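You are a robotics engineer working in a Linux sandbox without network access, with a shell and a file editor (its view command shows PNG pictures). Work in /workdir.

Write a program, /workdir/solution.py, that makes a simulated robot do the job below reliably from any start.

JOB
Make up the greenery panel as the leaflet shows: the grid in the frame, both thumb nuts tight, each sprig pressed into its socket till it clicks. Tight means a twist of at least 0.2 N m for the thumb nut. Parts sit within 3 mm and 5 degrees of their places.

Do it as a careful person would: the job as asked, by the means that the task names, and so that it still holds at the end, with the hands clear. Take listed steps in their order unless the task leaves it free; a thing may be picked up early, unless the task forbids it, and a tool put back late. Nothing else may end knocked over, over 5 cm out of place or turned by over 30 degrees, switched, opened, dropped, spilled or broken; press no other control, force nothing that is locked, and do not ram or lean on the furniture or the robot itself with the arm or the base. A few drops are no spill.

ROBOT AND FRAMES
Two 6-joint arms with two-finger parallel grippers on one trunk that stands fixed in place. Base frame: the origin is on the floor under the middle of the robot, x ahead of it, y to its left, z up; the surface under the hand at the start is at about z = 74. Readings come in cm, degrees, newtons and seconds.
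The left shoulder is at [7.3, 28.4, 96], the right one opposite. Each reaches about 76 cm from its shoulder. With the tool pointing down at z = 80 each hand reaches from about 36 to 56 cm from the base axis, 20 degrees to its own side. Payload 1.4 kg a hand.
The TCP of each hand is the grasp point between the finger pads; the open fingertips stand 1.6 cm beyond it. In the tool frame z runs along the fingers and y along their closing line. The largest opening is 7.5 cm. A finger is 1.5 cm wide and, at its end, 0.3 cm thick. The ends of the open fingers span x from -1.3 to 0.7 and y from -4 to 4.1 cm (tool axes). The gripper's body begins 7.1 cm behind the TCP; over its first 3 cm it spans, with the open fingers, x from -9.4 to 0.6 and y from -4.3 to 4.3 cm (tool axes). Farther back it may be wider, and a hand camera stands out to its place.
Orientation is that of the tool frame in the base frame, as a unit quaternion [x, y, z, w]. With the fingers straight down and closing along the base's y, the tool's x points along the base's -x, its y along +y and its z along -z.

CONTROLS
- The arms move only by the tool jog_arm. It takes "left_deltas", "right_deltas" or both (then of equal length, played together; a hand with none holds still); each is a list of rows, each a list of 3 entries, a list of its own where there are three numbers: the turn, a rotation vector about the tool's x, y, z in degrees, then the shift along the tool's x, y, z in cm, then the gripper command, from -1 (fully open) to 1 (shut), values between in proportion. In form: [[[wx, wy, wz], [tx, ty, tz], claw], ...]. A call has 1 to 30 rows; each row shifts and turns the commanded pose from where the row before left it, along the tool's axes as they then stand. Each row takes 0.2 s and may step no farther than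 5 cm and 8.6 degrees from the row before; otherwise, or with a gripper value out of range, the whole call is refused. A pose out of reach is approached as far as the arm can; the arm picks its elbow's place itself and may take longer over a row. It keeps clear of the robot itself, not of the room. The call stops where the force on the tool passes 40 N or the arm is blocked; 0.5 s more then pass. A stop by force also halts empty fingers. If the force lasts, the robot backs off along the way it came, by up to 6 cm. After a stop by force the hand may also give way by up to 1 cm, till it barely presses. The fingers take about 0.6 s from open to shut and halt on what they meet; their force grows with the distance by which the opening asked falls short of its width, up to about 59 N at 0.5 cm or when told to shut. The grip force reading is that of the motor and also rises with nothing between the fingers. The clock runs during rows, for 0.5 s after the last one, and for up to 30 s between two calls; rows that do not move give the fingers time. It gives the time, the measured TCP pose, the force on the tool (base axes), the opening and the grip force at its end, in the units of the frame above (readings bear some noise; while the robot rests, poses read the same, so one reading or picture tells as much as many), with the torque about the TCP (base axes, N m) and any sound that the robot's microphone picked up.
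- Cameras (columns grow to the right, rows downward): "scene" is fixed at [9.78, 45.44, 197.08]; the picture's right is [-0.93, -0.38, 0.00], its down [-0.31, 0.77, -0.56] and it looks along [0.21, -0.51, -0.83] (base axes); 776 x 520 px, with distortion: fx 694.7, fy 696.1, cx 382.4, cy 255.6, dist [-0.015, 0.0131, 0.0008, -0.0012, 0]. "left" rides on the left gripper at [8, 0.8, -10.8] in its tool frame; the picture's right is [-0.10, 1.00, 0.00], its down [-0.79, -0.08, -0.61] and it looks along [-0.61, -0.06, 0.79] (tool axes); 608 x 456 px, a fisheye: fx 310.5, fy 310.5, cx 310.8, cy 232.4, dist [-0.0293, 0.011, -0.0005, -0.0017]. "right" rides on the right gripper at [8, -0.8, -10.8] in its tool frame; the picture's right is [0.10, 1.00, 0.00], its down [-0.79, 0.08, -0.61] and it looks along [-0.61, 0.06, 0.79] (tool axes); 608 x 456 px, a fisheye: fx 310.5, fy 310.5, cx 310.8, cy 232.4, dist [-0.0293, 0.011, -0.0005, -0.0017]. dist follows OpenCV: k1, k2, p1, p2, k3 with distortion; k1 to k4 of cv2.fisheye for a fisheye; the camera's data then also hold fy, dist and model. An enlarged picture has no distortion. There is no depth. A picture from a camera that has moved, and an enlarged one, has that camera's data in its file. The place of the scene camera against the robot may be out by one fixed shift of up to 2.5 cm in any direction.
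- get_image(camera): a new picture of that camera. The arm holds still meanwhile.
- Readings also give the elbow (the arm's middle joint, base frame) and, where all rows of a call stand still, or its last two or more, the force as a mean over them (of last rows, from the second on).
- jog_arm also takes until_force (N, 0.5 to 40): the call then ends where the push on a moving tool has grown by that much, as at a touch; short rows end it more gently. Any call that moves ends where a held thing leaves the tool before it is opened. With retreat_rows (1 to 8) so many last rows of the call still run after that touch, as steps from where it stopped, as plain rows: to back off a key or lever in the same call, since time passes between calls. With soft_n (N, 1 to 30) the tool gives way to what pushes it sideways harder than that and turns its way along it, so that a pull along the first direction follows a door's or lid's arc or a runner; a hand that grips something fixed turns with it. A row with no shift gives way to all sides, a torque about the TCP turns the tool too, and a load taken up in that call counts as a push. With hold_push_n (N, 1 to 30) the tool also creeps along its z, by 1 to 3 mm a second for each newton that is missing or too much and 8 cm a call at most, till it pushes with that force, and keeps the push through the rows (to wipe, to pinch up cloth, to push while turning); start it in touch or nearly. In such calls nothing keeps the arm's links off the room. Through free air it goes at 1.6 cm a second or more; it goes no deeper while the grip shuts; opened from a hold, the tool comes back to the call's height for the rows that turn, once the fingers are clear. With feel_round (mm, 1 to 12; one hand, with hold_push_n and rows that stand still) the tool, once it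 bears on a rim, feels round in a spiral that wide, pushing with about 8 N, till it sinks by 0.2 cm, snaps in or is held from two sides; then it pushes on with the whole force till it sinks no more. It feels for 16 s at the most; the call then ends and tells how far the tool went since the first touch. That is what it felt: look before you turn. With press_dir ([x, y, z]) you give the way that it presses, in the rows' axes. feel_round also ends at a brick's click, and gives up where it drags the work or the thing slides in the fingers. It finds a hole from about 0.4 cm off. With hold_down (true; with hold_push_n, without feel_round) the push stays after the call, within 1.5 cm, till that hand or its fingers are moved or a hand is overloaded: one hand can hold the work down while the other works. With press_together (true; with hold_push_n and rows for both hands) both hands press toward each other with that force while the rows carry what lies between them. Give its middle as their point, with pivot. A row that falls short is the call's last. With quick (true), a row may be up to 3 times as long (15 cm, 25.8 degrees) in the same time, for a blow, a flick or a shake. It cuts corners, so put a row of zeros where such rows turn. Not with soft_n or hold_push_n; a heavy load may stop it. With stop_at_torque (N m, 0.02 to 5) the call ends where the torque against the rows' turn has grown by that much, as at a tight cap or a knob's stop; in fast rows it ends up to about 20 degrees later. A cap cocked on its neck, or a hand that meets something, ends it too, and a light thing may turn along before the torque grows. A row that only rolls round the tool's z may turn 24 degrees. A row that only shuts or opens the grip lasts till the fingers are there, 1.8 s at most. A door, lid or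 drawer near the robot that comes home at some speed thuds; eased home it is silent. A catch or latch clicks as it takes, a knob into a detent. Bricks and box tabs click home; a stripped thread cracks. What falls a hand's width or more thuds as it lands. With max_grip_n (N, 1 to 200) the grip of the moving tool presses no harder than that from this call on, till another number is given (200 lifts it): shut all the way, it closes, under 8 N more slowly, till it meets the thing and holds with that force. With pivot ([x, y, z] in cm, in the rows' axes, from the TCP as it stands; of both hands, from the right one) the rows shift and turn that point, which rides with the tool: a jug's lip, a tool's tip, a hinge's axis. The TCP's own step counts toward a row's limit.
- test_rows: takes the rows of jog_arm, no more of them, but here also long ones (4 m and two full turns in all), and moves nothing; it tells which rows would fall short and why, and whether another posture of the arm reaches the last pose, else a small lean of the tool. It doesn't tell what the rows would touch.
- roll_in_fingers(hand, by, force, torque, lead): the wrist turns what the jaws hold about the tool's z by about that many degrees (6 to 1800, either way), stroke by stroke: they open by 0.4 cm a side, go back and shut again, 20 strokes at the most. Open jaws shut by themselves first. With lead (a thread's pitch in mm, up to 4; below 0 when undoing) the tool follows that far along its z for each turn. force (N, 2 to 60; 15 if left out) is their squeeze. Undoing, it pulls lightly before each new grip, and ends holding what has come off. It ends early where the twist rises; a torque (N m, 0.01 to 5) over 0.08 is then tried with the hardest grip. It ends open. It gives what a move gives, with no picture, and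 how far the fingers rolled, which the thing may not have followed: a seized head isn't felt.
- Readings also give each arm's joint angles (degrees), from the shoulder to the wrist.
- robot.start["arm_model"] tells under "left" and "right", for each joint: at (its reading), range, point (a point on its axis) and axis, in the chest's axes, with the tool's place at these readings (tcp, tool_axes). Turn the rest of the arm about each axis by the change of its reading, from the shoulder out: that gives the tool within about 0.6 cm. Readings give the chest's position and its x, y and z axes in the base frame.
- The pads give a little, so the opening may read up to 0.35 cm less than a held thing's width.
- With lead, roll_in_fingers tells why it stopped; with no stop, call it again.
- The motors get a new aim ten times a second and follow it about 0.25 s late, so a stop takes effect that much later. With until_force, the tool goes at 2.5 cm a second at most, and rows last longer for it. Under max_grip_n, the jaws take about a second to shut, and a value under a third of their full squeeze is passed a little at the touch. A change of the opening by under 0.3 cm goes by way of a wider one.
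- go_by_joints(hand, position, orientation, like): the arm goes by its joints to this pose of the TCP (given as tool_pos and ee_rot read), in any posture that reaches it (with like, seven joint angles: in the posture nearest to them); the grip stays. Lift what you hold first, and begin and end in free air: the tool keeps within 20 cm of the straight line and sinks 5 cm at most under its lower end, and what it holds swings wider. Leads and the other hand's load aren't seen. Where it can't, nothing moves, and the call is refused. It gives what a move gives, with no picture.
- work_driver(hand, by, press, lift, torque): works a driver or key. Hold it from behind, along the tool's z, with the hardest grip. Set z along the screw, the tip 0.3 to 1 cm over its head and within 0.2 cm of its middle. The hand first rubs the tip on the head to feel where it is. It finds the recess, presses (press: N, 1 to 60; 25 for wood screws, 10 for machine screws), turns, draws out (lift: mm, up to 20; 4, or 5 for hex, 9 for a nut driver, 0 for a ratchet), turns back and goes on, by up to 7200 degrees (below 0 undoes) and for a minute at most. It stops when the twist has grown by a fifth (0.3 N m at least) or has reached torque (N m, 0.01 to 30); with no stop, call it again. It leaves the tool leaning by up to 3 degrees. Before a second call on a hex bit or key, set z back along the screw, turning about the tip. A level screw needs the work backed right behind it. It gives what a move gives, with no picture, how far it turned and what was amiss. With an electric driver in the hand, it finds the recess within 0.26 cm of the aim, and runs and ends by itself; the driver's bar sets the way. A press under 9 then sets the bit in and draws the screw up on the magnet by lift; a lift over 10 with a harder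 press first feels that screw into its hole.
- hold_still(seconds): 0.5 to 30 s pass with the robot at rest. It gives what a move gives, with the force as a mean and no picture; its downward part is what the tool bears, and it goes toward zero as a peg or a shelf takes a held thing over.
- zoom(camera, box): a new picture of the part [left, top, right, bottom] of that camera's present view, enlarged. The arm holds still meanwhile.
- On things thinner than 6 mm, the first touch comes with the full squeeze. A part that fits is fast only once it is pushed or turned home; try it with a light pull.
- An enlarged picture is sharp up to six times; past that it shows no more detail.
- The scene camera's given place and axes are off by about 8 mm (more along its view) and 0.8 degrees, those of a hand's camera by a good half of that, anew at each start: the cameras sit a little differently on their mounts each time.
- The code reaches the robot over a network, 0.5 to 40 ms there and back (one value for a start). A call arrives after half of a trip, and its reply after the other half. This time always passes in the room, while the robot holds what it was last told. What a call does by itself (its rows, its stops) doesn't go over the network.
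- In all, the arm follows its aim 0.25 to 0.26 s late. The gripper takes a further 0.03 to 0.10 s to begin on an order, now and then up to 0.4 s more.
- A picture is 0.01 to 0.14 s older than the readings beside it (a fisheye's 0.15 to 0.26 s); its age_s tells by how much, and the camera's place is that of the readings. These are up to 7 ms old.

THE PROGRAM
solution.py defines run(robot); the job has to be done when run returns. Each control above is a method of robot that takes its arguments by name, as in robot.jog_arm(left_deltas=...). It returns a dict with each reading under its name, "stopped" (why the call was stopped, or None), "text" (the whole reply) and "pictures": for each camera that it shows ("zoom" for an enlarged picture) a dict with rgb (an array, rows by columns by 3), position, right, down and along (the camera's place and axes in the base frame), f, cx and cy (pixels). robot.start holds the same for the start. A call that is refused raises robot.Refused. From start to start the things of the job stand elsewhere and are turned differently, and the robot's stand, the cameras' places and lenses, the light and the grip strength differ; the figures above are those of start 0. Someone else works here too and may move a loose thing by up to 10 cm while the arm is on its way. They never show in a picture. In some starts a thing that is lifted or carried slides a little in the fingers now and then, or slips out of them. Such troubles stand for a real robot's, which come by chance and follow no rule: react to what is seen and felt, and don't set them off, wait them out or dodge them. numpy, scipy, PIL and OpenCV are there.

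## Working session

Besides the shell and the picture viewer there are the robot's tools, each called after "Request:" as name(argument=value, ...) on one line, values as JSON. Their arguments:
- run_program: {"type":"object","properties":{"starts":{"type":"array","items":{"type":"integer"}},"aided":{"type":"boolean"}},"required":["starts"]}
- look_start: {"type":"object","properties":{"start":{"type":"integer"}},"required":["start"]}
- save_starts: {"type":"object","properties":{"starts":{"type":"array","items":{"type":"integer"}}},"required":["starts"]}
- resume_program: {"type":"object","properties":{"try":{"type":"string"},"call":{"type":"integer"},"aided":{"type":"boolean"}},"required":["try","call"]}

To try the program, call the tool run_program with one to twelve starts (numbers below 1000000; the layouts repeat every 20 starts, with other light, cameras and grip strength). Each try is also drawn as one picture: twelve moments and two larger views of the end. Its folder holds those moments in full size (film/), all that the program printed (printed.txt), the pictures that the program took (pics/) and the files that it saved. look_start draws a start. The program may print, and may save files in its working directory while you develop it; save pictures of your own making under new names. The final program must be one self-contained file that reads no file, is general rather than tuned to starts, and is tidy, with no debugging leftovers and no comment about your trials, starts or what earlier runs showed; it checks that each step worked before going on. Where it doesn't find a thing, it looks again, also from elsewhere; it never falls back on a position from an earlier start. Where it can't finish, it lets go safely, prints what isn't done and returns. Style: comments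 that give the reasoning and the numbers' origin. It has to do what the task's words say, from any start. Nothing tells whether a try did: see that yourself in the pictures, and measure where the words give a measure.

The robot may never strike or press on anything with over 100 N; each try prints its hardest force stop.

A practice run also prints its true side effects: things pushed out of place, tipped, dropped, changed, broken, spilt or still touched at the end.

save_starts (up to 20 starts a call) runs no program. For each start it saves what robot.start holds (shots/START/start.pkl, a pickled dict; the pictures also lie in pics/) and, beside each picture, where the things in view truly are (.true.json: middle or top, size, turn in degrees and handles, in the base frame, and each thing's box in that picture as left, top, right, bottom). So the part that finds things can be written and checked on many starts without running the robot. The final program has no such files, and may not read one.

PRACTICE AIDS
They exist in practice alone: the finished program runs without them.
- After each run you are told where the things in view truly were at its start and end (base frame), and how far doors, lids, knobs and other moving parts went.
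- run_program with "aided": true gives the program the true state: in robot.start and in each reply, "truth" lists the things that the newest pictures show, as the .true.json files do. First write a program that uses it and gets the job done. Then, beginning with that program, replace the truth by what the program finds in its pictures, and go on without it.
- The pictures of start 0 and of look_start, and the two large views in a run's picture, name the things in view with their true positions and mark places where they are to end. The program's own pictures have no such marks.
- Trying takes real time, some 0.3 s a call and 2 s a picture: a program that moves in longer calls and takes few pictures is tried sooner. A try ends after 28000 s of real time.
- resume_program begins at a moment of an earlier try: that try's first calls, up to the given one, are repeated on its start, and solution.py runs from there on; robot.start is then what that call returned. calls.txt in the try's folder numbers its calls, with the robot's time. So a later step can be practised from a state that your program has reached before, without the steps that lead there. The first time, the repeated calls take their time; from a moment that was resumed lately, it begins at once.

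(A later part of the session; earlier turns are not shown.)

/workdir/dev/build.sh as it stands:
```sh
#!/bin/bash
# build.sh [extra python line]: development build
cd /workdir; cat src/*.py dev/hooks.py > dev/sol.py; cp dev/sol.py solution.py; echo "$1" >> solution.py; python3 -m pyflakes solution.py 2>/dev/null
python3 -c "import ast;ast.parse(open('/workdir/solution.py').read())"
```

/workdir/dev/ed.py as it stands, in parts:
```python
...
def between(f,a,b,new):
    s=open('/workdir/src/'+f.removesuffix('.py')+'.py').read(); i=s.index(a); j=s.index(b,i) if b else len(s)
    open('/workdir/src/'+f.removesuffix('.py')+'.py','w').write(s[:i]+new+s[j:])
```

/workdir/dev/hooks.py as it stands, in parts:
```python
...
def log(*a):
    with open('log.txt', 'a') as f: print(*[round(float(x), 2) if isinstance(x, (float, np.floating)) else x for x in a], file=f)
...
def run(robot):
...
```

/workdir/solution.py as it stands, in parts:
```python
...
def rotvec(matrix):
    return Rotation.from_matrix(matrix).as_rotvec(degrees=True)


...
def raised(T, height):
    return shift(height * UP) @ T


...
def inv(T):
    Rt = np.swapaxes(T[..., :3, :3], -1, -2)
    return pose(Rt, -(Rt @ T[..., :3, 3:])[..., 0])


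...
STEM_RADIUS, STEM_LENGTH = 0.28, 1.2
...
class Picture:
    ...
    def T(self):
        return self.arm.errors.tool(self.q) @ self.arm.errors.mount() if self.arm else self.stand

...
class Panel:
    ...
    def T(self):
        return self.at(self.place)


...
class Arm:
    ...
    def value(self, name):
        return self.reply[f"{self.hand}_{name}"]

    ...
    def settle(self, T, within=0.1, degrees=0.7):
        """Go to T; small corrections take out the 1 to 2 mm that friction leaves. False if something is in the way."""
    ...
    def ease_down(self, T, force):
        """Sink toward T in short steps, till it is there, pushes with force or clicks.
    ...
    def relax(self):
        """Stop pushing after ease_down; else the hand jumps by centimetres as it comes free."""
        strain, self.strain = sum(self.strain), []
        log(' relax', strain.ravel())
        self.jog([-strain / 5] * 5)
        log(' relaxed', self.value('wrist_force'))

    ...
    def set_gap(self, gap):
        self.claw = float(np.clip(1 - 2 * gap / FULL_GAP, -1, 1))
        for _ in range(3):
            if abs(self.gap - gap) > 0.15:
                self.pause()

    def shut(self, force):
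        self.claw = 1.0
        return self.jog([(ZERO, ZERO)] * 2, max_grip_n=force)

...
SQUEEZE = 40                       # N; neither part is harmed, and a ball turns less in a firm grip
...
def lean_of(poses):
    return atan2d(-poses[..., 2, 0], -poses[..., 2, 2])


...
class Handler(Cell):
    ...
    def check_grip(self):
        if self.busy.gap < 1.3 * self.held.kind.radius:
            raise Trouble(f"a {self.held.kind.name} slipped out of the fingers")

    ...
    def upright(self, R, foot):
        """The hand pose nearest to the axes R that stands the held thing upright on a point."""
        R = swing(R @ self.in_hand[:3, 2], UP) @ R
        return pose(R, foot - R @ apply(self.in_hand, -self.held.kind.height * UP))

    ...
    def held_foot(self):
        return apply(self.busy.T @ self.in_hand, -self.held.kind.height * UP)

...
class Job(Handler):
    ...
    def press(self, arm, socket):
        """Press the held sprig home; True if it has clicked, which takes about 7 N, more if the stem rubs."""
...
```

```bash
cd /workdir && for s in 142 143; do echo "#### $s"; grep "==\|press\|RIGHTED\|relax\|TILT\|TROUBLE\|sunk\|felt\|RIM" runs/047_start$s/log.txt | sed -n '/white/,$p' | cut -c1-170; done
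```

```text
#### 142
== white sprig 1 20.2 634.7
TILT -9
 sunk [ 0.05  0.01 -0.91] [1.0, -0.5, 1.9]
 press [ 0.11  0.28 -0.28] [-0.12 -1.09 -0.12] 35 [-4.5, -2.2, 19.9] True 21
 relax [ 0.73  3.29  0.02  1.36 -0.06  0.19]
 relaxed [-4.8, 0.3, 7.7]
== yellow sprig 1 20.2 707.3
TILT -7
 sunk [ 0.05 -0.01 -0.87] [-0.3, 0.0, 2.8]
 press [ 0.09  0.2  -0.14] [-0.04 -0.97 -0.14] 35 [-1.4, -1.4, 12.8] True 19
 relax [ 0.81  2.5   0.07  0.98 -0.16  0.32]
 relaxed [-1.0, -0.8, 2.2]
== yellow sprig 2 20.2 760.9
TILT -8
 sunk [ 0.06 -0.   -0.88] [-2.7, 0.4, 3.3]
 press [ 0.15  0.34 -0.16] [-0.29 -0.68 -0.56] 36 [-4.9, -1.6, 14.2] True 19
 relax [ 1.05  2.79  0.68  1.23 -0.18  0.09]
 relaxed [-2.9, -0.5, 6.6]
== yellow sprig 3 20.2 815.0
TILT 8
 sunk [-0.05 -0.05 -0.91] [-1.9, -0.6, 4.1]
 press [-0.06  0.02 -0.06] [-0.17  0.07  0.21] 19 [-6.2, -1.2, 22.2] False 18
 relax [-0.07 -1.   -0.51 -0.1  -0.03  0.83]
 relaxed [-3.6, -0.9, 7.0]
 RIGHTED False 4.24 5.8 [-0.02 -0.04  0.07]
 RIGHTED False 4.18 31.8 [-0.    0.01  0.09]
 press [-0.07 -0.01 -0.07] [0.01 0.16 0.02] 19 [-2.5, -1.1, 21.4] False 5
 relax [-0.11 -0.27 -0.19  0.01  0.    0.5 ]
 relaxed [-1.1, -0.4, 11.1]
 RIGHTED False 4.27 5.6 [-0.04 -0.14 -0.09]
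 RIGHTED False 4.17 34.8 [-0.04 -0.15 -0.11]
 press [-0.05 -0.   -0.36] [-0.18  0.07  0.23] 19 [-5.4, -0.6, 23.5] False 6
 relax [ 0.28 -0.22 -0.19  0.11 -0.13  0.55]
 relaxed [0.3, -0.5, 8.9]
 sunk [-0.01 -0.04 -0.89] [-1.5, -0.6, 1.7]
 press [-0.04  0.01 -0.12] [-0.24  0.09  0.07] 18 [-4.5, -0.3, 20.3] False 19
 relax [-0.15 -0.79 -0.53 -0.08 -0.11  0.86]
 relaxed [-2.0, -0.7, 6.1]
 RIGHTED False 4.24 6.6 [-0.03  0.    0.02]
 RIGHTED False 4.17 31.7 [-0.02 -0.07  0.04]
 press [-0.07  0.03 -0.16] [-0.02 -0.43  0.09] 18 [-1.8, -0.5, 22.4] False 6
 relax [-0.05  0.   -0.28  0.15 -0.12  0.58]
 relaxed [0.2, -1.7, 10.6]
 RIGHTED False 4.24 6.0 [-0.06  0.05 -0.09]
 RIGHTED False 4.17 31.0 [-0.06  0.03 -0.1 ]
 press [-0.05 -0.   -0.29] [-0.15  0.03  0.05] 18 [-4.2, -0.5, 23.3] False 6
 relax [ 0.51 -0.14 -0.27  0.12 -0.06  0.6 ]
 relaxed [-2.7, -0.2, 9.8]
TROUBLE the yellow sprig does not click
 relax [-0.44 -1.03 -0.01 -0.42  0.08  0.44]
 relaxed [-0.5, -2.0, 0.7]
== yellow sprig 3 20.2 933.5
TILT 8
 sunk [-0.02 -0.   -0.87] [-3.4, 0.8, 3.3]
 press [-0.1   0.02 -0.14] [-0.12 -0.08  0.38] 20 [-3.8, -1.1, 23.7] False 19
 relax [ 0.88  0.03 -1.17  0.4  -0.35  0.82]
 relaxed [0.9, -1.4, 4.2]
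 RIGHTED False 4.19 5.7 [-0.06  0.1   0.1 ]
 RIGHTED False 4.12 31.3 [-0.06  0.12  0.1 ]
 press [-0.04 -0.01 -0.17] [0.01 0.16 0.19] 20 [-2.9, -1.6, 23.0] False 7
 relax [ 0.27 -0.32 -0.65  0.19  0.02  0.67]
 relaxed [-2.3, -1.9, 9.4]
 RIGHTED False 4.17 5.0 [-0.03  0.09 -0.1 ]
 RIGHTED False 4.08 34.9 [-0.03  0.06 -0.1 ]
 press [-0.04 -0.03 -0.31] [ 0.17 -0.12  0.26] 20 [-2.7, -0.3, 22.2] False 5
 relax [-0.24 -0.06 -0.38  0.05  0.05  0.44]
 relaxed [-0.2, -1.1, 11.0]
 sunk [-0.01 -0.07 -0.96] [-0.7, 0.1, 2.5]
 press [-0.07  0.08 -0.17] [-0.24  0.04  0.14] 19 [-5.3, -2.3, 23.0] False 20
 relax [ 0.14  0.1  -0.53  0.29 -0.13  0.93]
 relaxed [1.4, -0.7, 3.8]
 RIGHTED False 4.15 6.2 [-0.03  0.1   0.07]
 RIGHTED False 4.09 31.9 [-0.03  0.07  0.07]
 press [-0.01  0.   -0.13] [-0.15 -0.03  0.  ] 19 [-2.6, -0.9, 20.1] False 6
 relax [ 0.22 -0.14  0.1   0.23 -0.07  0.55]
 relaxed [-0.7, -1.5, 7.4]
 RIGHTED False 4.15 5.5 [ 0.01  0.   -0.01]
 RIGHTED False 4.07 31.5 [ 0.05  0.03 -0.08]
 press [-0.05  0.03 -0.27] [0.12 0.08 0.28] 19 [-4.4, -1.6, 20.6] False 6
 relax [-0.09  0.06 -0.28  0.04 -0.06  0.63]
 relaxed [0.8, -0.5, 6.5]
TROUBLE the yellow sprig does not click
 relax [-0.81 -2.45  0.48 -0.78  0.22  0.46]
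 relaxed [-2.1, -3.0, 0.9]
== yellow sprig 3 20.2 1104.4
TILT 8
 sunk [-0.02 -0.05 -1.03] [0.8, -0.4, 2.4]
 press [-0.04  0.07 -0.17] [-0.11  0.15  0.02] 20 [-4.1, -1.6, 22.9] False 18
 relax [-0.    0.16 -0.4   0.25 -0.1   0.62]
 relaxed [-2.4, -1.8, 11.4]
 RIGHTED False 4.24 5.0 [ 0.07  0.05 -0.09]
 RIGHTED False 4.17 31.2 [ 0.06  0.07 -0.09]
 press [-0.04 -0.   -0.31] [0.06 0.07 0.08] 20 [-5.6, -2.3, 22.0] False 6
 relax [-0.46 -0.12 -0.35  0.16 -0.    0.56]
 relaxed [-4.7, -1.5, 10.2]
 RIGHTED False 4.24 5.6 [-0.02  0.02 -0.27]
 RIGHTED False 4.17 31.0 [-0.03  0.02 -0.28]
 press [-0.02 -0.03 -0.43] [-0.05 -0.06  0.15] 20 [-2.6, -1.7, 22.3] False 5
 relax [ 0.07  0.05 -0.26  0.18  0.03  0.46]
 relaxed [-3.1, -0.7, 9.5]
 sunk [ 0.08 -0.05 -1.01] [-0.2, -0.9, 2.5]
 press [-0.02  0.04 -0.28] [-0.19  0.35  0.18] 20 [-5.2, -0.6, 23.4] False 19
 relax [-0.1   0.26  0.28  0.53  0.07  0.49]
 relaxed [-4.2, -0.3, 10.0]
 RIGHTED False 4.24 4.6 [ 0.01  0.1  -0.29]
 RIGHTED False 4.15 34.9 [ 0.03  0.12 -0.28]
 press [-0.05 -0.03 -0.46] [ 0.11 -0.27  0.15] 20 [-4.5, -0.2, 22.6] False 5
 relax [ 0.09 -0.05 -0.33  0.14  0.06  0.44]
 relaxed [-2.7, -1.1, 11.7]
TROUBLE the yellow sprig does not click
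 relax [-0.66 -1.39 -0.24 -0.52  0.26  0.29]
 relaxed [-0.1, 2.3, 1.8]
== yellow sprig 3 20.2 1261.4
TILT 8
 sunk [-0.06 -0.03 -0.87] [-1.9, -1.4, 3.1]
 press [-0.06 -0.01 -0.09] [ 0.05 -0.01  0.36] 20 [-7.1, -0.9, 25.3] False 18
 relax [ 0.31 -0.63 -0.79 -0.12 -0.2   0.83]
 relaxed [0.7, -1.8, 10.3]
 RIGHTED False 4.24 5.6 [-0.01  0.01 -0.01]
 RIGHTED False 4.12 34.6 [0.01 0.02 0.01]
 press [-0.04 -0.02 -0.19] [0.04 0.13 0.31] 20 [-6.6, -2.7, 22.6] False 6
 relax [-0.05 -0.   -0.52  0.08 -0.01  0.61]
 relaxed [-1.8, -0.6, 10.4]
 RIGHTED False 4.21 6.2 [-0.03 -0.07 -0.09]
 RIGHTED False 4.12 31.1 [-0.03 -0.03 -0.1 ]
 press [-0.04 -0.04 -0.25] [-0.29 -0.2   0.3 ] 20 [-2.9, -1.2, 21.5] False 5
 relax [ 0.26  0.06 -0.37  0.11 -0.04  0.48]
 relaxed [-3.2, -0.4, 10.4]
 sunk [ 0.01 -0.03 -0.94] [0.1, -0.1, 1.5]
 press [-0.05  0.05 -0.15] [-0.23  0.    0.16] 19 [-3.0, -2.3, 21.9] False 18
 relax [ 0.44 -0.18 -0.35  0.32 -0.07  0.68]
 relaxed [-3.1, -0.2, 4.5]
 RIGHTED False 4.19 6.3 [-0.02  0.09  0.03]
 RIGHTED False 4.12 31.7 [-0.02  0.03  0.03]
#### 143
== white sprig 1 20.5 609.7
 sunk [ 0.03 -0.01 -0.87] [-0.9, -0.1, 0.5]
 press [-0.01 -0.03  0.  ] [ 0.01  0.12 -0.  ] 18 [-1.9, -0.8, -0.7] True 13
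 relax [ 0.21 -0.25  0.06  0.07  0.04  0.1 ]
 relaxed [-2.3, 0.5, 1.8]
== yellow sprig 1 20.5 676.0
 sunk [ 0.01  0.03 -0.88] [1.7, 0.7, -0.2]
 press [-0.04  0.02  0.03] [-0.01  0.09  0.01] 19 [-4.4, 0.1, 2.5] True 14
 relax [ 0.3  -0.08 -0.3   0.16 -0.05  0.26]
 relaxed [-5.8, 0.0, -1.8]
== yellow sprig 2 20.5 722.2
 sunk [ 0.07  0.05 -0.9 ] [-1.1, 0.1, -0.6]
 press [-0.01  0.01 -0.09] [-0.23  0.02 -0.07] 19 [0.8, -1.4, 2.8] True 15
 relax [0.06 0.53 0.6  0.33 0.04 0.04]
 relaxed [-3.8, -1.1, 0.6]
== yellow sprig 3 20.5 769.7
    if self.press(arm, self.mate(apply(self.grid.T, top), find_socket, 0.5)):
    if n[0] % 4 == 0 and n[0]: arm.zoom(on[0] + 0.5 * UP, 2.5)
```

```bash
cd /workdir && for s in 154 159; do echo "#### $s"; grep -B14 -A3 "press.*False" runs/046_start$s/log.txt | head -60 | cut -c1-170; done
```

```text
#### 154
plan 2.51 right [ 0.79 -0.    0.62]
  #524 zoom
take 0.62 [-0.04 -0.03 -0.05]
  #529 zoom
take 0.54 [ 0.05 -0.11  0.  ]
gap 4.21 [0.13 0.07 0.26]
  #537 zoom
 inhand 31 0.58 [0.   0.   0.   0.1  0.   0.09]
 inhand 44 0.98 [-0.35 -0.65  0.47  0.05 -0.    0.05]
  #540 zoom
 inhand 23 0.42 [ 0.    0.    0.   -0.01  0.    0.  ]
 inhand 33 0.73 [-0.04 -0.3   0.03  0.   -0.01  0.02]
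 socket 72 0.91 [0.14 0.04 0.  ]
 sunk [ 0.05 -0.02 -0.88] [4.9, 0.4, 0.9]
 press [ 0.22 -0.05 -0.13] [ 0.49 -0.7  -0.03] 51 [-4.3, -3.3, 19.5] False 10
 RIGHTED False
TROUBLE a yellow sprig slipped out of the fingers
== yellow sprig 4 378.1 927.5
--
take 0.65 [-0.2   0.07 -0.01]
FELT [ 0.03  0.01 -0.18] [3.9, 1.0, -1.1] False
  NOTE 801 heard: pop
gap 3.92 [-0.09 -0.41  0.99]
  #803 zoom
 inhand 27 0.37 [0.   0.   0.   0.03 0.   0.01]
 inhand 34 0.97 [ 3.56  0.07 -0.85  0.04 -0.02  0.01]
  NOTE 804 heard: pop
SHORT [42.29 -5.23 82.15] [40.44 -5.37 83.3 ] [ 22.73  23.74 133.22 -23.    69.59  62.76] [ 22.29  27.85 132.9  -29.77  70.13  57.94]
  #809 zoom
 inhand 40 0.53 [0.   0.   0.   0.14 0.   0.04]
 inhand 36 1.0 [ 0.73 -0.16 -1.   -0.07  0.02 -0.04]
 socket 12 0.12 [0.16 0.12 0.01]
 sunk [ 0.09  0.07 -0.87] [-1.0, 0.4, 6.9]
 press [ 0.19  0.18 -0.12] [-0.74 -0.02 -0.02] 17 [-4.9, -4.8, 21.7] False 20
 RIGHTED False
 press [ 0.16 -0.01 -0.14] [-0.58 -0.36  0.19] 17 [-6.6, -3.8, 21.8] False 18
  #875 zoom
 inhand 36 0.49 [ 0.    0.    0.    0.01  0.   -0.05]
 inhand 32 0.97 [ 2.45  0.07 -0.39 -0.04 -0.01 -0.03]
 socket 7 0.07 [ 0.02 -0.06  0.  ]
 sunk [ 0.1   0.11 -0.88] [-0.2, -1.1, 7.4]
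 press [ 0.11  0.01 -0.09] [-0.86  0.42  0.08] 18 [-6.3, -4.5, 21.3] False 19
 RIGHTED False
 press [-0.06 -0.01 -0.06] [-0.94  0.17  0.03] 18 [-5.8, -6.1, 22.0] False 13
TROUBLE the yellow sprig does not click
lay 10.97 [30.39 14.2  76.33] [-0.42 -0.73  0.54]
FELT [-0.01  0.04 -0.07] [0.6, 0.9, 0.3] False
--
plan 0.15 right [ 0.47 -0.    0.88]
  #1159 zoom
take 0.9 [0.04 0.07 0.01]
  #1162 zoom
take 0.93 [0.06 0.06 0.01]
gap 4.18 [-0.33  0.09  0.3 ]
  #1165 zoom
 inhand 69 0.91 [ 0.    0.    0.    0.02  0.   -0.02]
 inhand 34 0.97 [-0.76 -0.19  0.41  0.    0.    0.01]
  #1168 zoom
 inhand 64 0.84 [ 0.    0.    0.    0.02  0.   -0.02]
 inhand 35 1.0 [ 0.13 -0.41 -0.03  0.01  0.    0.01]
#### 159
  #969 zoom
 inhand 53 0.83 [ 0.    0.    0.    0.11 -0.    0.07]
 inhand 32 0.82 [ 0.99 -0.48  1.75 -0.09 -0.01 -0.03]
 socket 67 0.68 [-0.1   0.38  0.03]
 sunk [ 0.07  0.13 -0.14] [1.9, 1.0, 6.9]
 felt [-0.23 -0.65 -0.12] [-2.5, -1.8, 8.6]
 RIM -0.14
  #996 zoom
 inhand 52 0.84 [ 0.    0.    0.    0.08 -0.    0.04]
 inhand 21 0.57 [-0.38 -0.16  1.39 -0.08 -0.01 -0.04]
 socket 72 0.73 [0.12 0.08 0.  ]
BLOCKED [0.84 0.65 1.43] [-1.3, -1.4, 1.2]
 sunk [0.13 0.13 0.07] [0.2, 0.8, 1.7]
 felt [-0.32  0.19 -0.98] [-0.2, -1.1, -0.3]
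 press [-0.   -0.02 -0.57] [ 0.52 -0.31 -0.1 ] 46 [-3.1, -2.6, 7.0] False 13
  #1040 zoom
 inhand 54 0.84 [ 0.    0.    0.    0.07 -0.    0.04]
 inhand 34 0.92 [-0.35  0.02  0.17 -0.06 -0.   -0.03]
 socket 78 0.8 [-0.1   0.18  0.01]
 sunk [ 0.17  0.14 -0.14] [-2.4, -1.2, 8.3]
 felt [-0.41  0.15 -0.88] [-0.6, -0.2, 0.2]
 press [ 0.08  0.12 -0.19] [ 0.44 -0.29 -0.52] 46 [1.1, 1.3, 7.5] False 22
 RIGHTED False
TROUBLE a boxwood sprig slipped out of the fingers
== boxwood sprig 4 1326.0 1559.1
--
take 0.42 [0.02 0.07 0.01]
FELT [ 0.03 -0.06 -0.01] [-1.3, 1.2, 1.9] False
gap 4.09 [-0.03 -0.24  0.84]
  #1155 zoom
 inhand 29 0.35 [ 0.    0.    0.   -0.14  0.   -0.08]
 inhand 12 0.36 [ 5.02  0.14 -1.28  0.01 -0.03 -0.02]
 OTHER 31 0.79 8.43
  NOTE 1156 heard: pop
SHORT [43.03  3.66 82.01] [42.84  2.58 83.17] [ 49.98  41.57  89.73  28.3  129.29   8.96] [ 49.77  43.94  90.79  26.74 133.82   4.59]
  #1161 zoom
 inhand 54 0.76 [0.   0.   0.   0.15 0.   0.09]
 inhand 26 0.72 [ 1.28 -1.   -4.46 -0.1   0.02 -0.04]
 socket 2 0.02 [-0.02 -0.07 -0.  ]
 sunk [ 0.14  0.06 -0.86] [-1.0, 3.3, 6.7]
 press [ 0.15  0.1  -0.09] [-0.55 -0.17  0.02] 24 [1.7, 0.2, 22.2] False 18
 RIGHTED False
 press [ 0.1   0.17 -0.76] [ 2.4   0.01 -1.08] 24 [0.3, -1.7, 5.1] False 0
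  #1203 zoom
 inhand 15 0.18 [ 0.    0.    0.   -0.15  0.   -0.07]
 inhand 4 0.11 [-1.69  0.2   1.54  0.03  0.01  0.02]
 OTHER 10 0.91 21.83
 socket 3 0.03 [-0.02 -0.05 -0.  ]
 sunk [ 0.08  0.01 -0.89] [1.0, -1.4, 0.5]
 press [ 0.03  0.02 -0.67] [0.01 0.13 0.27] 24 [0.2, -0.6, 1.4] False 7
TROUBLE the boxwood sprig does not click
lay 10.81 [25.53 53.08 76.33] [-0.64  0.54  0.54]
FELT [ 0.09 -0.08  0.04] [-0.1, 0.2, 0.6] False
```

```bash
cd /workdir && for s in 154 159 140 141; do echo "#### $s"; grep "==\|press\|RIGHTED\|relax\|TILT\|TROUBLE\|sunk\|felt\|RIM\|MOVED\|ASIDE" runs/047_start$s/log.txt | sed -n '/white/,$p' | cut -c1-170; done
```

```text
#### 154
== white sprig 1 407.8 643.2
 sunk [ 0.06  0.04 -0.97] [-2.9, -1.3, -0.1]
 press [ 0.03 -0.07 -0.04] [-0.02 -0.03  0.15] 27 [-2.6, -1.2, 2.4] True 15
 relax [ 0.13  0.73  0.1   0.37 -0.02  0.12]
 relaxed [2.1, 1.2, 2.6]
== yellow sprig 1 407.8 713.9
MOVED [ 27.5  -23.    77.85] [ 34.5  -26.    76.55]
 relax [-0.16 -0.4   0.4  -0.1   0.19  0.05]
 relaxed [-0.3, -0.9, 0.7]
MOVED [32.01 17.03 75.78] [25.01 12.03 76.55]
 relax [ 0.1   1.09 -0.05  0.4  -0.13  0.04]
 relaxed [0.0, -0.2, -0.3]
    if self.press(arm, self.mate(apply(self.grid.T, top), find_socket, 0.5)):
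    if n[0] % 4 == 0 and n[0]: arm.zoom(on[0] + 0.5 * UP, 2.5)
#### 159
== white sprig 1 657.8 449.5
    if self.press(arm, self.mate(apply(self.grid.T, top), find_socket, 0.5)):
    if n[0] % 4 == 0 and n[0]: arm.zoom(on[0] + 0.5 * UP, 2.5)
#### 140
== white sprig 1 20.2 614.3
    if self.press(arm, self.mate(apply(self.grid.T, top), find_socket, 0.5)):
    if n[0] % 4 == 0 and n[0]: arm.zoom(on[0] + 0.5 * UP, 2.5)
#### 141
== white sprig 1 20.4 694.2
    if self.press(arm, self.mate(apply(self.grid.T, top), find_socket, 0.5)):
    if n[0] % 4 == 0 and n[0]: arm.zoom(on[0] + 0.5 * UP, 2.5)
```

```bash
cd /workdir && (cd dev && python3 final.py | tail -15) && cp solution.py dev/final_047.py && awk '$1>=541 && $1<=585' runs/046_start154/trace.txt | cut -c1-200
```

```text
unused arg find_stud _
2356 lines
541 898.7 r 2 [-0.1   0.24  0.12] [0.33 0.   0.63] -> [43.24, -4.25, 81.63] [-1.9, -2.0, 0.3] [0.01, -0.04, 0.01] 4.18 False False
542 899.4 r 1 [-0.17  0.06 -0.31] [0.08 0.11 0.  ] -> [43.13, -4.16, 81.59] [0.4, -1.1, 0.4] [-0.01, -0.03, 0.01] 4.18 False False
543 900.4 r 1 [-0.02 -0.01 -0.17] [0.11 0.05 0.12] -> [43.25, -4.18, 81.46] [0.8, 0.4, 0.3] [-0.05, 0.05, -0.07] 4.18 False False
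544 901.1 r 1 [ 0.04 -0.01 -0.05] [0.15 0.06 0.06] -> [43.18, -4.07, 81.23] [-1.8, -1.2, 1.4] [-0.04, 0.01, -0.04] 4.18 False False
545 901.8 r 1 [ 0.   -0.1   0.04] [ 0.13 -0.01  0.09] -> [43.19, -4.02, 81.21] [0.7, 0.3, 1.9] [-0.05, 0.07, 0.02] 4.18 False False
546 902.6 r 1 [ 0.16 -0.01  0.05] [ 0.14 -0.04  0.09] -> [43.32, -3.94, 81.22] [-1.3, -1.0, 1.0] [0.01, -0.05, 0.02] 4.18 False False
547 903.4 r 1 [-0.03  0.3  -0.02] [ 0.18 -0.09  0.03] -> [43.27, -3.92, 81.18] [-0.2, 0.0, 3.2] [0.03, 0.06, 0.03] 4.18 False False
548 904.1 r 1 [ 0.03  0.45 -0.05] [ 0.17 -0.1   0.05] -> [43.4, -4.01, 81.07] [-0.2, -2.2, 1.5] [0.02, -0.06, 0.02] 4.18 False False
549 904.8 r 1 [-0.1   0.51 -0.14] [ 0.21 -0.04 -0.01] -> [43.43, -4.01, 81.06] [0.2, -1.3, 2.4] [-0.01, -0.08, -0.04] 4.18 False False
550 905.5 r 1 [-0.13  0.45 -0.2 ] [ 0.22 -0.04 -0.03] -> [43.36, -3.97, 81.03] [2.2, 0.1, 0.9] [-0.04, -0.1, 0.01] 4.18 False False
551 906.3 r 1 [-0.03  0.51 -0.32] [ 0.2  -0.07  0.01] -> [43.38, -3.99, 80.9] [1.6, 0.7, 0.8] [0.02, -0.13, -0.04] 4.18 False False
552 907.0 r 1 [ 0.09  0.27 -0.23] [ 0.21 -0.06 -0.  ] -> [43.32, -3.95, 80.85] [1.8, 0.0, 0.7] [-0.01, -0.12, -0.04] 4.18 False False
553 907.7 r 1 [ 0.09  0.21 -0.23] [ 0.18 -0.08  0.02] -> [43.3, -3.99, 80.74] [3.2, 0.4, 1.0] [0.0, -0.14, 0.01] 4.18 False False
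554 908.5 r 1 [ 0.19  0.3  -0.35] [ 0.17 -0.06  0.04] -> [43.31, -4.0, 80.6] [0.9, -0.8, 1.4] [0.07, -0.16, 0.01] 4.18 False False
555 909.2 r 1 [ 0.06  0.14 -0.14] [ 0.18 -0.05  0.03] -> [43.28, -4.0, 80.61] [4.6, 1.0, 1.0] [0.04, -0.12, 0.04] 4.18 False False
556 909.9 r 1 [ 0.06  0.15 -0.14] [ 0.15 -0.05  0.07] -> [43.31, -4.03, 80.52] [1.6, -0.5, 1.1] [-0.01, -0.2, 0.03] 4.18 False False
557 910.6 r 1 [ 0.13  0.05 -0.17] [ 0.18 -0.03  0.03] -> [43.29, -4.05, 80.51] [3.9, 0.2, 0.3] [0.04, -0.12, 0.01] 4.18 False False
558 911.4 r 1 [ 0.13  0.15 -0.17] [ 0.16 -0.02  0.05] -> [43.23, -4.07, 80.34] [2.9, 0.4, 1.3] [0.04, -0.16, -0.04] 4.18 False False
559 912.1 r 1 [-0.09  0.21 -0.14] [ 0.15 -0.01  0.06] -> [43.23, -4.1, 80.23] [4.2, -0.1, 1.3] [0.02, -0.15, -0.04] 4.18 False False
560 912.8 r 1 [ 0.    0.21 -0.11] [0.14 0.01 0.08] -> [43.21, -4.1, 80.1] [4.9, 0.4, 0.9] [-0.01, -0.2, -0.01] 4.18 False False
561 913.6 r 1 [ 0.05  0.27 -0.07] [0.09 0.01 0.14] -> [43.26, -4.1, 79.85] [0.9, -1.9, 5.2] [0.04, -0.09, 0.02] 4.18 False False
562 914.3 r 1 [-0.04 -0.01  0.05] [0.13 0.01 0.09] -> [43.26, -4.09, 79.84] [0.5, -1.8, 5.3] [0.04, -0.06, 0.0] 4.18 False False
563 915.0 r 1 [-0.04 -0.01  0.05] [0.13 0.   0.09] -> [43.26, -4.1, 79.79] [-3.1, -2.0, 10.2] [-0.05, 0.04, 0.0] 4.18 False False
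564 915.8 r 1 [-0.11  0.14  0.24] [0.13 0.01 0.09] -> [43.26, -4.11, 79.77] [-2.1, -1.2, 11.8] [-0.02, 0.06, 0.01] 4.18 False False
565 916.5 r 1 [-0.17  0.21  0.27] [0.13 0.02 0.09] -> [43.4, -4.27, 79.7] [-5.8, -2.0, 15.2] [-0.05, 0.11, -0.08] 4.18 False False
566 917.2 r 1 [-0.48  0.45  0.11] [ 0.22  0.11 -0.02] -> [43.41, -4.25, 79.71] [-3.8, -1.4, 13.4] [-0.12, 0.07, -0.05] 4.18 False False
567 917.9 r 1 [-0.41  0.42  0.08] [0.2 0.1 0. ] -> [43.39, -4.2, 79.69] [-4.6, -3.9, 17.5] [-0.13, 0.11, 0.02] 4.18 False False
568 918.7 r 1 [-0.35  0.51  0.05] [0.2  0.05 0.  ] -> [43.43, -4.22, 79.68] [-3.9, -1.8, 15.8] [-0.09, 0.05, -0.03] 4.18 False False
569 919.4 r 1 [-0.35  0.51  0.05] [ 0.21  0.08 -0.01] -> [43.38, -4.12, 79.65] [-3.4, -2.9, 17.5] [-0.15, 0.12, -0.03] 4.18 False False
570 920.1 r 1 [-0.23  0.57 -0.01] [0.18 0.02 0.02] -> [43.46, -4.14, 79.64] [-4.3, -3.3, 19.5] [-0.14, 0.12, 0.0] 4.18 False False
571 922.0 r 7 [ 2.1  -2.81 -0.77] [-1.27 -0.39 -0.17] -> [43.43, -4.06, 79.87] [3.2, 0.8, 4.4] [-0.02, -0.07, -0.02] 4.18 False False
572 923.0 r 1 [0. 0. 0.] [0. 0. 0.] -> [42.14, -4.65, 78.78] [0.1, -0.3, 0.4] [0.02, -0.04, 0.0] 4.79 False False
573 925.1 r 2 [0. 0. 0.] [0. 0. 0.] -> [41.85, -4.76, 78.46] [0.3, 0.3, 0.9] [0.01, 0.01, 0.01] 0.0 False False
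574 926.2 r 1 [0. 0. 0.] [0. 0. 0.] -> [41.86, -4.76, 78.49] [0.3, 0.7, 0.6] [-0.01, 0.0, 0.01] 5.65 False False
575 927.5 r 4 [-0.01 -0.    0.01] [-3.39  0.14 -3.02] -> [41.98, -4.42, 82.74] [0.1, 0.3, -0.7] [0.04, -0.01, -0.01] 5.65 False False
576 929.4 l 1 [0. 0. 0.] [0. 0. 0.] -> [24.47, 43.66, 96.01] [0.2, 0.3, -0.2] [0.0, 0.02, -0.05] 7.49 False False
577 935.0 r 25 [17.25 51.25 44.83] [  0.29 -47.33  -7.54] -> [24.44, -42.76, 96.11] [1.4, -1.4, -0.2] [-0.01, 0.02, 0.0] 5.65 False False
578 935.7 r 1 [0. 0. 0.] [0. 0. 0.] -> [24.43, -42.76, 96.11] [1.8, -0.5, 1.2] [-0.08, 0.04, 0.0] 5.65 False False
579 942.2 l 30 [ 14.81 -30.24  34.07] [ 17.7  -58.39 -10.07] -> [34.6, -11.96, 93.8] [0.0, -0.8, 0.7] [-0.04, 0.03, 0.01] 7.49 False False
580 943.0 l 1 [0. 0. 0.] [0. 0. 0.] -> [34.6, -11.96, 93.8] [1.4, -0.4, 0.9] [0.03, 0.03, 0.0] 7.49 False False
581 943.7 l 1 [0. 0. 0.] [0. 0. 0.] -> [34.6, -11.96, 93.8] [0.3, -0.4, 1.0] [-0.01, 0.01, 0.0] 7.49 False False
583 947.7 l 17 [24.5   0.27 54.28] [-1.16 14.1   0.38] -> [39.98, 2.7, 92.89] [1.2, -1.9, 0.2] [0.03, 0.03, -0.01] 7.49 False False
584 948.4 l 1 [0. 0. 0.] [0. 0. 0.] -> [39.98, 2.7, 92.89] [1.9, -0.9, 0.1] [0.01, -0.05, 0.01] 7.49 False False
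```

```bash
cd /workdir && cat src/00_doc.py src/20_parts.py | head -230
```

```text
"""Makes up the greenery panel: the grid in the frame, two thumb nuts, eleven sprigs.

1. Both hand cameras look over the table. The grid and the frame, whose sizes are known, serve
   to calibrate cameras and arms; colour and size tell the nuts and sprigs; all else goes into
   a height map that the hands keep clear of.
2. The grid is laid over the studs, and seen to lie on the back board.
3. Each nut is set on its stud, run down, and twisted till the torque shows that it is tight.
4. The sprigs go into the sockets that the leaflet gives them, colour by colour in its order.
   Each is pressed till its click is heard; a last look shows that all are still there.

Every part is measured again from close by just before it is gripped, and once more in the hand,
so it may have been moved or have slid. One that lies badly is laid down and gripped afresh; one
that has slipped out is looked for. Where a step cannot be done, the hand is emptied and drawn
back, and the steps that are left are printed.
"""

# ---------------------------------------------------------------------------
# The parts. Sizes were measured in enlarged pictures; each origin is the
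# middle of the part's underside, with x along its long side.
# ---------------------------------------------------------------------------

TABLE = 74.0                       # height of the work surface, as the task gives it

FRAME_OUTER = (14.5, 9.78)         # half length and half width
FRAME_INNER = (13.0, 8.26)
FRAME_RIM, FRAME_FLOOR = 2.08, 0.9  # heights of the rim and of the back board

PITCH, ROW = 6.8, 5.89             # the sockets form equilateral triangles
GRID_BORDER = (12.6, 7.9)          # middle lines of the outer bars
BAR = 0.31                         # width and height of a bar
SOCKET_RADIUS, SOCKET_TOP = 0.65, 1.77
STUD_X = 11.22                     # the eyes and the studs lie on the long middle line
STUD_RADIUS, STUD_TOP = 0.29, 2.7
EYE_RADIUS, EYE_TOP = 0.85, 0.8
NECK_RADIUS, BORE_RADIUS = 0.76, 0.315     # of a nut
NUT_REST = 58                      # its tilt when it lies on the rims of its head and its neck
STEM_RADIUS, STEM_LENGTH = 0.28, 1.2
COLLAR_RADIUS, COLLAR_LENGTH = 0.63, 1.0
SPRIG_HEIGHT = 3.85                # from the stem's tip to the middle of the head
SPRIG_REST = 57                    # its tilt when it lies on its head and the stem's tip
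FLATNESS = np.array([1, 1, 0.83])  # a head is a flattened ball

# Nuts and sprigs have their origin in the middle of the head and z pointing away from the foot.
# Each kind: its colour, how many there are, the head's radius, and its middle over the foot.
Kind = namedtuple("Kind", "name colour count radius height")
NUT = Kind("thumb nut", "yellow", 2, 1.25, 1.4)
WHITE = Kind("white sprig", "white", 1, 2.17, SPRIG_HEIGHT)
YELLOW = Kind("yellow sprig", "yellow", 4, 2.35, SPRIG_HEIGHT)
PURPLE = Kind("purple sprig", "purple", 2, 2.17, SPRIG_HEIGHT)
BOXWOOD = Kind("boxwood sprig", "boxwood", 4, 2.25, SPRIG_HEIGHT)

# The leaflet's steps 4 to 7 with the sockets of its view from above. The pattern is the
# same after half a turn, so it does not matter which way round the grid lies.
PLANTING = {
    WHITE: [(0, 0)],
    YELLOW: [(PITCH, 0), (-PITCH, 0), (PITCH / 2, ROW), (-PITCH / 2, -ROW)],
    PURPLE: [(-PITCH / 2, ROW), (PITCH / 2, -ROW)],
    BOXWOOD: [(1.5 * PITCH, ROW), (1.5 * PITCH, -ROW), (-1.5 * PITCH, ROW), (-1.5 * PITCH, -ROW)],
}
SOCKETS = np.array([socket for sockets in PLANTING.values() for socket in sockets], float)
```

```bash
cd /workdir && grep -H " press " runs/04[3-6]_start*/log.txt | awk '{ for(i=1;i<=NF;i++) if ($i ~ /^[0-9]+$/ && $(i+1) ~ /^\[/) { if ($i>=40) print } }' | sed 's/runs\///; s/\/log.txt//' | cut -c1-150; echo; grep -c "pop" runs/047_start142/log.txt
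```

```text
043_start107: press [ 0.11 -0.07 -0.11] [-0.   -0.34 -0.19] 60 [-4.9, 4.6, 16.2] False 22
043_start107: press [ 0.12 -0.13 -0.56] [ 0.19 -0.54 -0.36] 60 [0.1, -0.2, 7.9] False 16
043_start108: press [ 0.02  0.02 -0.24] [-0.   -0.05  0.06] 51 [3.5, -4.6, 1.1] True 4
043_start108: press [-0.04 -0.01 -0.72] [-0.11  0.13  0.15] 44 [-1.4, 0.0, 1.4] False 6
043_start108: press [-0.02  0.04 -0.63] [-0.06  0.09 -0.03] 44 [-0.5, 0.6, 0.5] False 6
043_start108: press [-0.01  0.02 -0.16] [-0.05 -0.1   0.12] 59 [-1.7, -0.9, 5.9] True 3
043_start108: press [ 0.01 -0.03 -0.18] [ 0.07  0.01 -0.01] 50 [3.4, 3.1, 0.5] True 3
043_start111: press [-0.06  0.04 -0.13] [ 0.07 -0.19 -0.08] 59 [2.1, -2.0, 2.3] True 3
043_start112: press [0.01 0.04 0.1 ] [-0.04 -0.07 -0.11] 59 [-1.9, -0.2, 5.0] True 2
043_start112: press [ 0.02  0.03 -0.01] [-0.22 -0.03 -0.04] 51 [-1.5, -0.6, -0.3] True 2
043_start113: press [ 0.02 -0.04 -0.06] [-0.05 -0.19  0.34] 50 [-1.0, 0.0, 3.9] True 3
043_start114: press [ 0.01 -0.03 -0.2 ] [-0.18  0.27 -0.04] 59 [-0.1, 0.4, 5.2] True 2
043_start114: press [ 0.02  0.11 -0.49] [-0.13 -0.62  0.18] 41 [-9.9, 6.0, 19.7] False 14
043_start115: press [ 0.02 -0.01 -0.05] [ 0.38 -0.05 -0.09] 60 [-2.6, -1.9, 6.6] True 3
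044_start120: press [-0.   -0.02  0.01] [-0.16  0.04 -0.  ] 59 [-1.5, -1.8, 1.0] True 2
044_start120: press [0.02 0.04 0.02] [ 0.11 -0.06  0.2 ] 43 [-3.9, -4.1, 8.9] True 2
044_start121: press [ 0.    0.04 -0.03] [-0.22 -0.37  0.12] 43 [0.3, -0.7, 5.2] True 3
044_start127: press [ 0.01 -0.02  0.01] [0.06 0.18 0.26] 43 [-4.6, -2.8, 3.1] True 1
044_start127: press [ 0.01 -0.01 -0.08] [ 0.09 -0.   -0.08] 43 [-1.0, -0.5, 1.2] True 2
044_start128: press [ 0.01  0.01 -0.13] [ 0.01 -0.23 -0.04] 51 [-1.4, 1.0, 3.0] True 3
046_start150: press [ 0.02 -0.04 -0.01] [ 0.   -0.06  0.  ] 44 [-3.5, -3.0, 4.8] True 2
046_start151: press [-0.03 -0.02  0.08] [ 0.06 -0.66 -0.06] 42 [-3.7, 1.5, -1.5] True 0
046_start152: press [-0.02 -0.02  0.06] [ 0.07 -0.41 -0.08] 50 [0.0, 0.2, 0.7] True 0
046_start152: press [ 0.03 -0.06  0.04] [-0.1  -0.09  0.16] 52 [-1.2, 1.6, 1.9] True 2
046_start153: press [ 0.01  0.03 -0.  ] [ 0.02 -0.17  0.04] 57 [-3.1, -1.7, 2.3] True 3
046_start154: press [ 0.22 -0.05 -0.13] [ 0.49 -0.7  -0.03] 51 [-4.3, -3.3, 19.5] False 10
046_start156: press [ 0.06  0.05 -0.06] [-0.12  0.02 -0.  ] 59 [-4.6, 3.8, 6.2] True 3
046_start156: press [-0.01  0.01 -0.07] [-0.15  0.06  0.12] 43 [-0.4, -2.2, 3.9] True 3
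046_start159: press [0.01 0.03 0.02] [-0.2   0.09  0.2 ] 51 [-0.6, 0.3, 0.4] True 2
046_start159: press [ 0.    0.03 -0.01] [-0.18 -0.01  0.06] 42 [0.5, -0.4, 3.8] True 3
046_start159: press [-0.   -0.02 -0.57] [ 0.52 -0.31 -0.1 ] 46 [-3.1, -2.6, 7.0] False 13
046_start159: press [ 0.08  0.12 -0.19] [ 0.44 -0.29 -0.52] 46 [1.1, 1.3, 7.5] False 22

0
```

```bash
cd /workdir && sed -n '/== yellow sprig 1/,$p' runs/047_start154/log.txt | grep -v "^  #" | cut -c1-170 | head -90; cat dev/ed.py
```

```text
== yellow sprig 1 407.8 713.9
  NOTE 390 heard: thud
MOVED [ 27.5  -23.    77.85] [ 34.5  -26.    76.55]
speed [0.01 0.01 0.  ] [ 35.04 -25.53  76.17]
plan 0.0 right [ 0.47 -0.    0.88]
stem -0.35 0.7 [ 0.  0. -1.]
stem fit 66 0.67 [-0.01 -0.03 -1.  ] [-0.01  0.   -0.  ]
stem -0.35 1.31 [ 0.  0. -1.]
stem fit 120 0.67 [ 0. -0. -1.] [-0.03 -0.06 -0.17]
located yellow sprig [ 35.02 -25.9   75.68] [ 0. -0. -1.] 0.67
plan 16.27 right [-0.67 -0.   -0.74]
take 0.38 [0.1  0.02 0.02]
FELT [-0.04  0.04 -0.13] [0.1, -1.0, 1.3] False
take 0.27 [ 0.02  0.01 -0.02]
FELT [-0.    0.03 -0.01] [-0.9, 1.2, 0.8] False
gap 4.14 [-0.16 -0.02  0.36]
 inhand 31 0.56 [0.   0.   0.   0.14 0.   0.11]
 inhand 8 0.15 [-0.19  0.01  0.19  0.01 -0.    0.02]
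 OTHER 13 0.35 29.17
lay 24.79 [32.   17.   76.17] [ 0.69  0.   -0.72]
FELT [ 0.11 -0.11 -0.07] [0.8, -0.1, 0.1] False
 relax [-0.16 -0.4   0.4  -0.1   0.19  0.05]
 relaxed [-0.3, -0.9, 0.7]
study 0.64 [ 0.25 -0.03 -0.1  -0.11  0.1  -0.04]
study 0.67 [ 0.24 -0.05 -0.13  0.08 -0.1   0.01]
study 0.7 [ 0.41 -0.13 -0.36 -0.12  0.17  0.01]
study 0.67 [ 0.19  0.02 -0.14 -0.1   0.08  0.01]
MOVED [32.01 17.03 75.78] [25.01 12.03 76.55]
speed [-0.02  0.03  0.  ] [24.82 11.76 76.17]
plan 8.16 left [ 0.98 -0.   -0.21]
stem -0.45 0.86 [ 0.61  0.33 -0.72]
stem fit 70 0.9 [ 0.59  0.35 -0.73] [-0.03 -0.02 -0.05]
stem -0.45 1.51 [ 0.61  0.33 -0.72]
stem fit 117 0.64 [ 0.56  0.34 -0.75] [-0.07 -0.07 -0.02]
located yellow sprig [24.84 11.78 75.76] [ 0.56  0.34 -0.75] 0.64
plan 8.88 left [ 0.91 -0.   -0.41]
take 0.63 [-0.01  0.09  0.01]
take 0.52 [-0.04 -0.02  0.  ]
gap 4.07 [-0.29 -0.    0.17]
 inhand 39 0.56 [ 0.    0.    0.   -0.02 -0.   -0.07]
 inhand 40 0.89 [ 0.12 -1.01  0.19  0.07 -0.    0.06]
lay 16.45 [41.76 20.05 76.17] [0.46 0.79 0.41]
FELT [ 0.01 -0.16 -0.12] [0.4, 1.0, 0.4] False
 relax [ 0.1   1.09 -0.05  0.4  -0.13  0.04]
 relaxed [0.0, -0.2, -0.3]
stem 0.27 0.55 [0.09 0.4  0.91]
stem fit 42 0.76 [0.22 0.57 0.79] [0.01 0.01 0.02]
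stem 0.23 1.5 [0.32 0.76 0.56]
stem fit 97 0.75 [0.34 0.75 0.57] [-0.02 -0.07 -0.03]
located yellow sprig [41.34 19.98 76.26] [0.34 0.76 0.54] 0.75
plan 1.12 left [ 0.69 -0.    0.72]
take 0.67 [-0.    0.04  0.01]
take 0.6 [-0.02 -0.07 -0.01]
gap 4.1 [-0.35  0.03  0.13]
 inhand 28 0.56 [ 0.    0.    0.   -0.03 -0.   -0.05]
 inhand 43 1.0 [-1.27  0.38  1.18  0.12  0.01  0.07]
 inhand 21 0.42 [ 0.    0.    0.   -0.03 -0.   -0.04]
 inhand 39 0.91 [ 0.05 -0.12  0.02  0.04  0.    0.03]
 socket 60 0.83 [ 0.01  0.11 -0.01]
Traceback (most recent call last):
  File "solution.py", line 2472, in run
    try: job.do()
         ~~~~~~^^
  File "solution.py", line 2017, in do
    while steps and self.attempt(*steps[0], 6):
                    ~~~~~~~~~~~~^^^^^^^^^^^^^^
  File "solution.py", line 2028, in attempt
    step()
    ~~~~^^
  File "solution.py", line 2320, in plant
    self.make_good()
    ~~~~~~~~~~~~~~^^
  File "solution.py", line 2337, in make_good
    self.fill(top, self.due[top])
    ~~~~~~~~~^^^^^^^^^^^^^^^^^^^^
  File "solution.py", line 2376, in fill
    if self.press(arm, self.mate(apply(self.grid.T, top), find_socket, 0.5)):
                       ~~~~~~~~~^^^^^^^^^^^^^^^^^^^^^^^^^^^^^^^^^^^^^^^^^^^
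  File "solution.py", line 2562, in my_mate
    try: return mate(job, target, *a)
                ~~~~^^^^^^^^^^^^^^^^^
  File "solution.py", line 1917, in mate
    arm.ease_down(raised(T, -0.9), 7)
    ~~~~~~~~~~~~~^^^^^^^^^^^^^^^^^^^^
  File "solution.py", line 2571, in my_ease
    try: return ease(arm, T, force)
                ~~~~^^^^^^^^^^^^^^^
  File "solution.py", line 1036, in ease_down
    self.jog([step])
    ~~~~~~~~^^^^^^^^
def sub(f,*pairs):
    s=open('/workdir/src/'+f.removesuffix('.py')+'.py').read()
    for a,b in zip(pairs[::2],pairs[1::2]):
        assert a in s,(f,a); s=s.replace(a,b)
    open('/workdir/src/'+f.removesuffix('.py')+'.py','w').write(s)
def between(f,a,b,new):
    s=open('/workdir/src/'+f.removesuffix('.py')+'.py').read(); i=s.index(a); j=s.index(b,i) if b else len(s)
    open('/workdir/src/'+f.removesuffix('.py')+'.py','w').write(s[:i]+new+s[j:])
```

```bash
cd /workdir && awk '$1>=383 && $1<=396' runs/047_start154/trace.txt | cut -c1-180; grep -n "thud\|MOVED" runs/046_start154/log.txt | head
cat > dev/e36.py <<'EOF'
from ed import *
between('90_job', '    def press(self, arm, socket):', 'def run(robot):', '''    def press(self, arm, socket):
        """Press the held sprig home; True if it has clicked, which takes about 7 N, more if the stem rubs."""
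        for last in (False, True):
            home = self.upright(arm.T[:3, :3], [*self.held_foot()[:2], socket[2] - STEM_LENGTH])
            arm.ease_down(raised(home, -0.6), 18)
            log(' press', (arm.T - home)[:3, 3], rotvec((inv(home) @ arm.T)[:3, :3]), int(lean_of(home)), arm.value('wrist_force'), arm.clicked, len(arm.strain))
            # The hand's give at 18 N accounts for 0.3 cm. Seen from a flat angle, a stem may be behind its socket.
            inside = arm.T[2, 3] > home[2, 3] - 0.42 and self.plain and lean_of(home) < 40
            arm.relax()
            if arm.clicked or last or not inside:
                break
            arm.set_gap(arm.gap + 0.6)     # it leans in the socket, and rights itself once it is free
            log(' RIGHTED', arm.clicked, (arm.T - home)[:3, 3])
            arm.settle(home, 0.15, 1.5)
            arm.shut(SQUEEZE)
            self.check_grip()
        return arm.clicked


''')
EOF
cd dev && python3 e36.py && sed -i '/^def watch/,$d' hooks.py && ./build.sh "STEP_CALLS=700
if START==142: tilts([8,9,-8,7,10])
if START==144: tilts([8,9,7,10])
if START==140: SPRIG_MANNER = SPRIG_MANNER._replace(best_lean=52)
if START==141: SPRIG_MANNER = SPRIG_MANNER._replace(best_lean=60)" && tail -8 ../solution.py
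```

```text
383 708.6 r 1 [0.01 0.23 0.04] [0.11 0.01 0.12] -> [48.79, -7.84, 79.68] [-2.9, -1.3, -0.1] [0.0, -0.04, 0.03] 4.1 False False
384 709.4 r 1 [-0.    0.16  0.  ] [0.07 0.   0.15] -> [48.79, -7.85, 79.52] [-1.7, 0.0, 1.5] [0.01, -0.03, -0.02] 4.1 False False
385 710.1 r 1 [ 0.01  0.09 -0.  ] [0.06 0.01 0.15] -> [48.83, -7.9, 79.41] [-2.6, -1.2, 2.4] [0.12, -0.04, -0.02] 4.1 False True
386 711.6 r 5 [-0.13 -0.73 -0.1 ] [-0.37  0.02 -0.12] -> [48.81, -7.8, 79.48] [2.1, 1.2, 2.6] [0.06, 0.27, 0.02] 4.1 False False
387 712.5 r 1 [0. 0. 0.] [0. 0. 0.] -> [48.65, -7.86, 79.32] [1.0, 1.9, -0.3] [0.03, 0.04, -0.02] 5.22 False False
388 713.9 r 4 [0.   0.01 0.  ] [-2.15  0.08 -3.98] -> [48.86, -7.81, 83.56] [0.2, -0.3, -0.9] [0.06, -0.05, 0.02] 5.22 False False
389 716.7 r 1 [0. 0. 0.] [0. 0. 0.] -> [48.86, -7.81, 83.66] [-0.6, 0.5, -0.5] [0.03, -0.05, -0.02] 7.49 False False
390 720.5 r 16 [ -7.03  12.9  -19.02] [ 22.98   1.19 -10.11] -> [27.88, -22.3, 84.47] [1.6, 0.6, 0.0] [0.01, -0.04, -0.03] 7.49 False False
391 721.2 r 1 [0. 0. 0.] [0. 0. 0.] -> [27.88, -22.3, 84.47] [1.8, 0.9, 0.7] [0.0, 0.01, -0.03] 7.49 False False
394 727.4 r 28 [ 12.72   2.99 149.94] [-1.4   1.37  0.14] -> [28.48, -25.01, 84.23] [-0.6, 0.5, 0.2] [0.0, -0.01, -0.01] 7.49 False False
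395 728.2 r 1 [0. 0. 0.] [0. 0. 0.] -> [28.48, -25.02, 84.24] [-1.4, -0.5, -0.2] [-0.02, -0.02, 0.01] 7.49 False False
286:MOVED [41.59 -5.22 77.85] [46.09 -5.22 76.55]
493:MOVED [48.61 -7.89 79.29] [46.11 -9.89 77.85]
            if how and arm.pops: arm.move(raised(T, 1.8)); arm.move_by([how, how, 0])
        return ok
    Job.attempt, Job.press = my_attempt, my_press
STEP_CALLS=700
if START==142: tilts([8,9,-8,7,10])
if START==144: tilts([8,9,7,10])
if START==140: SPRIG_MANNER = SPRIG_MANNER._replace(best_lean=52)
if START==141: SPRIG_MANNER = SPRIG_MANNER._replace(best_lean=60)
```

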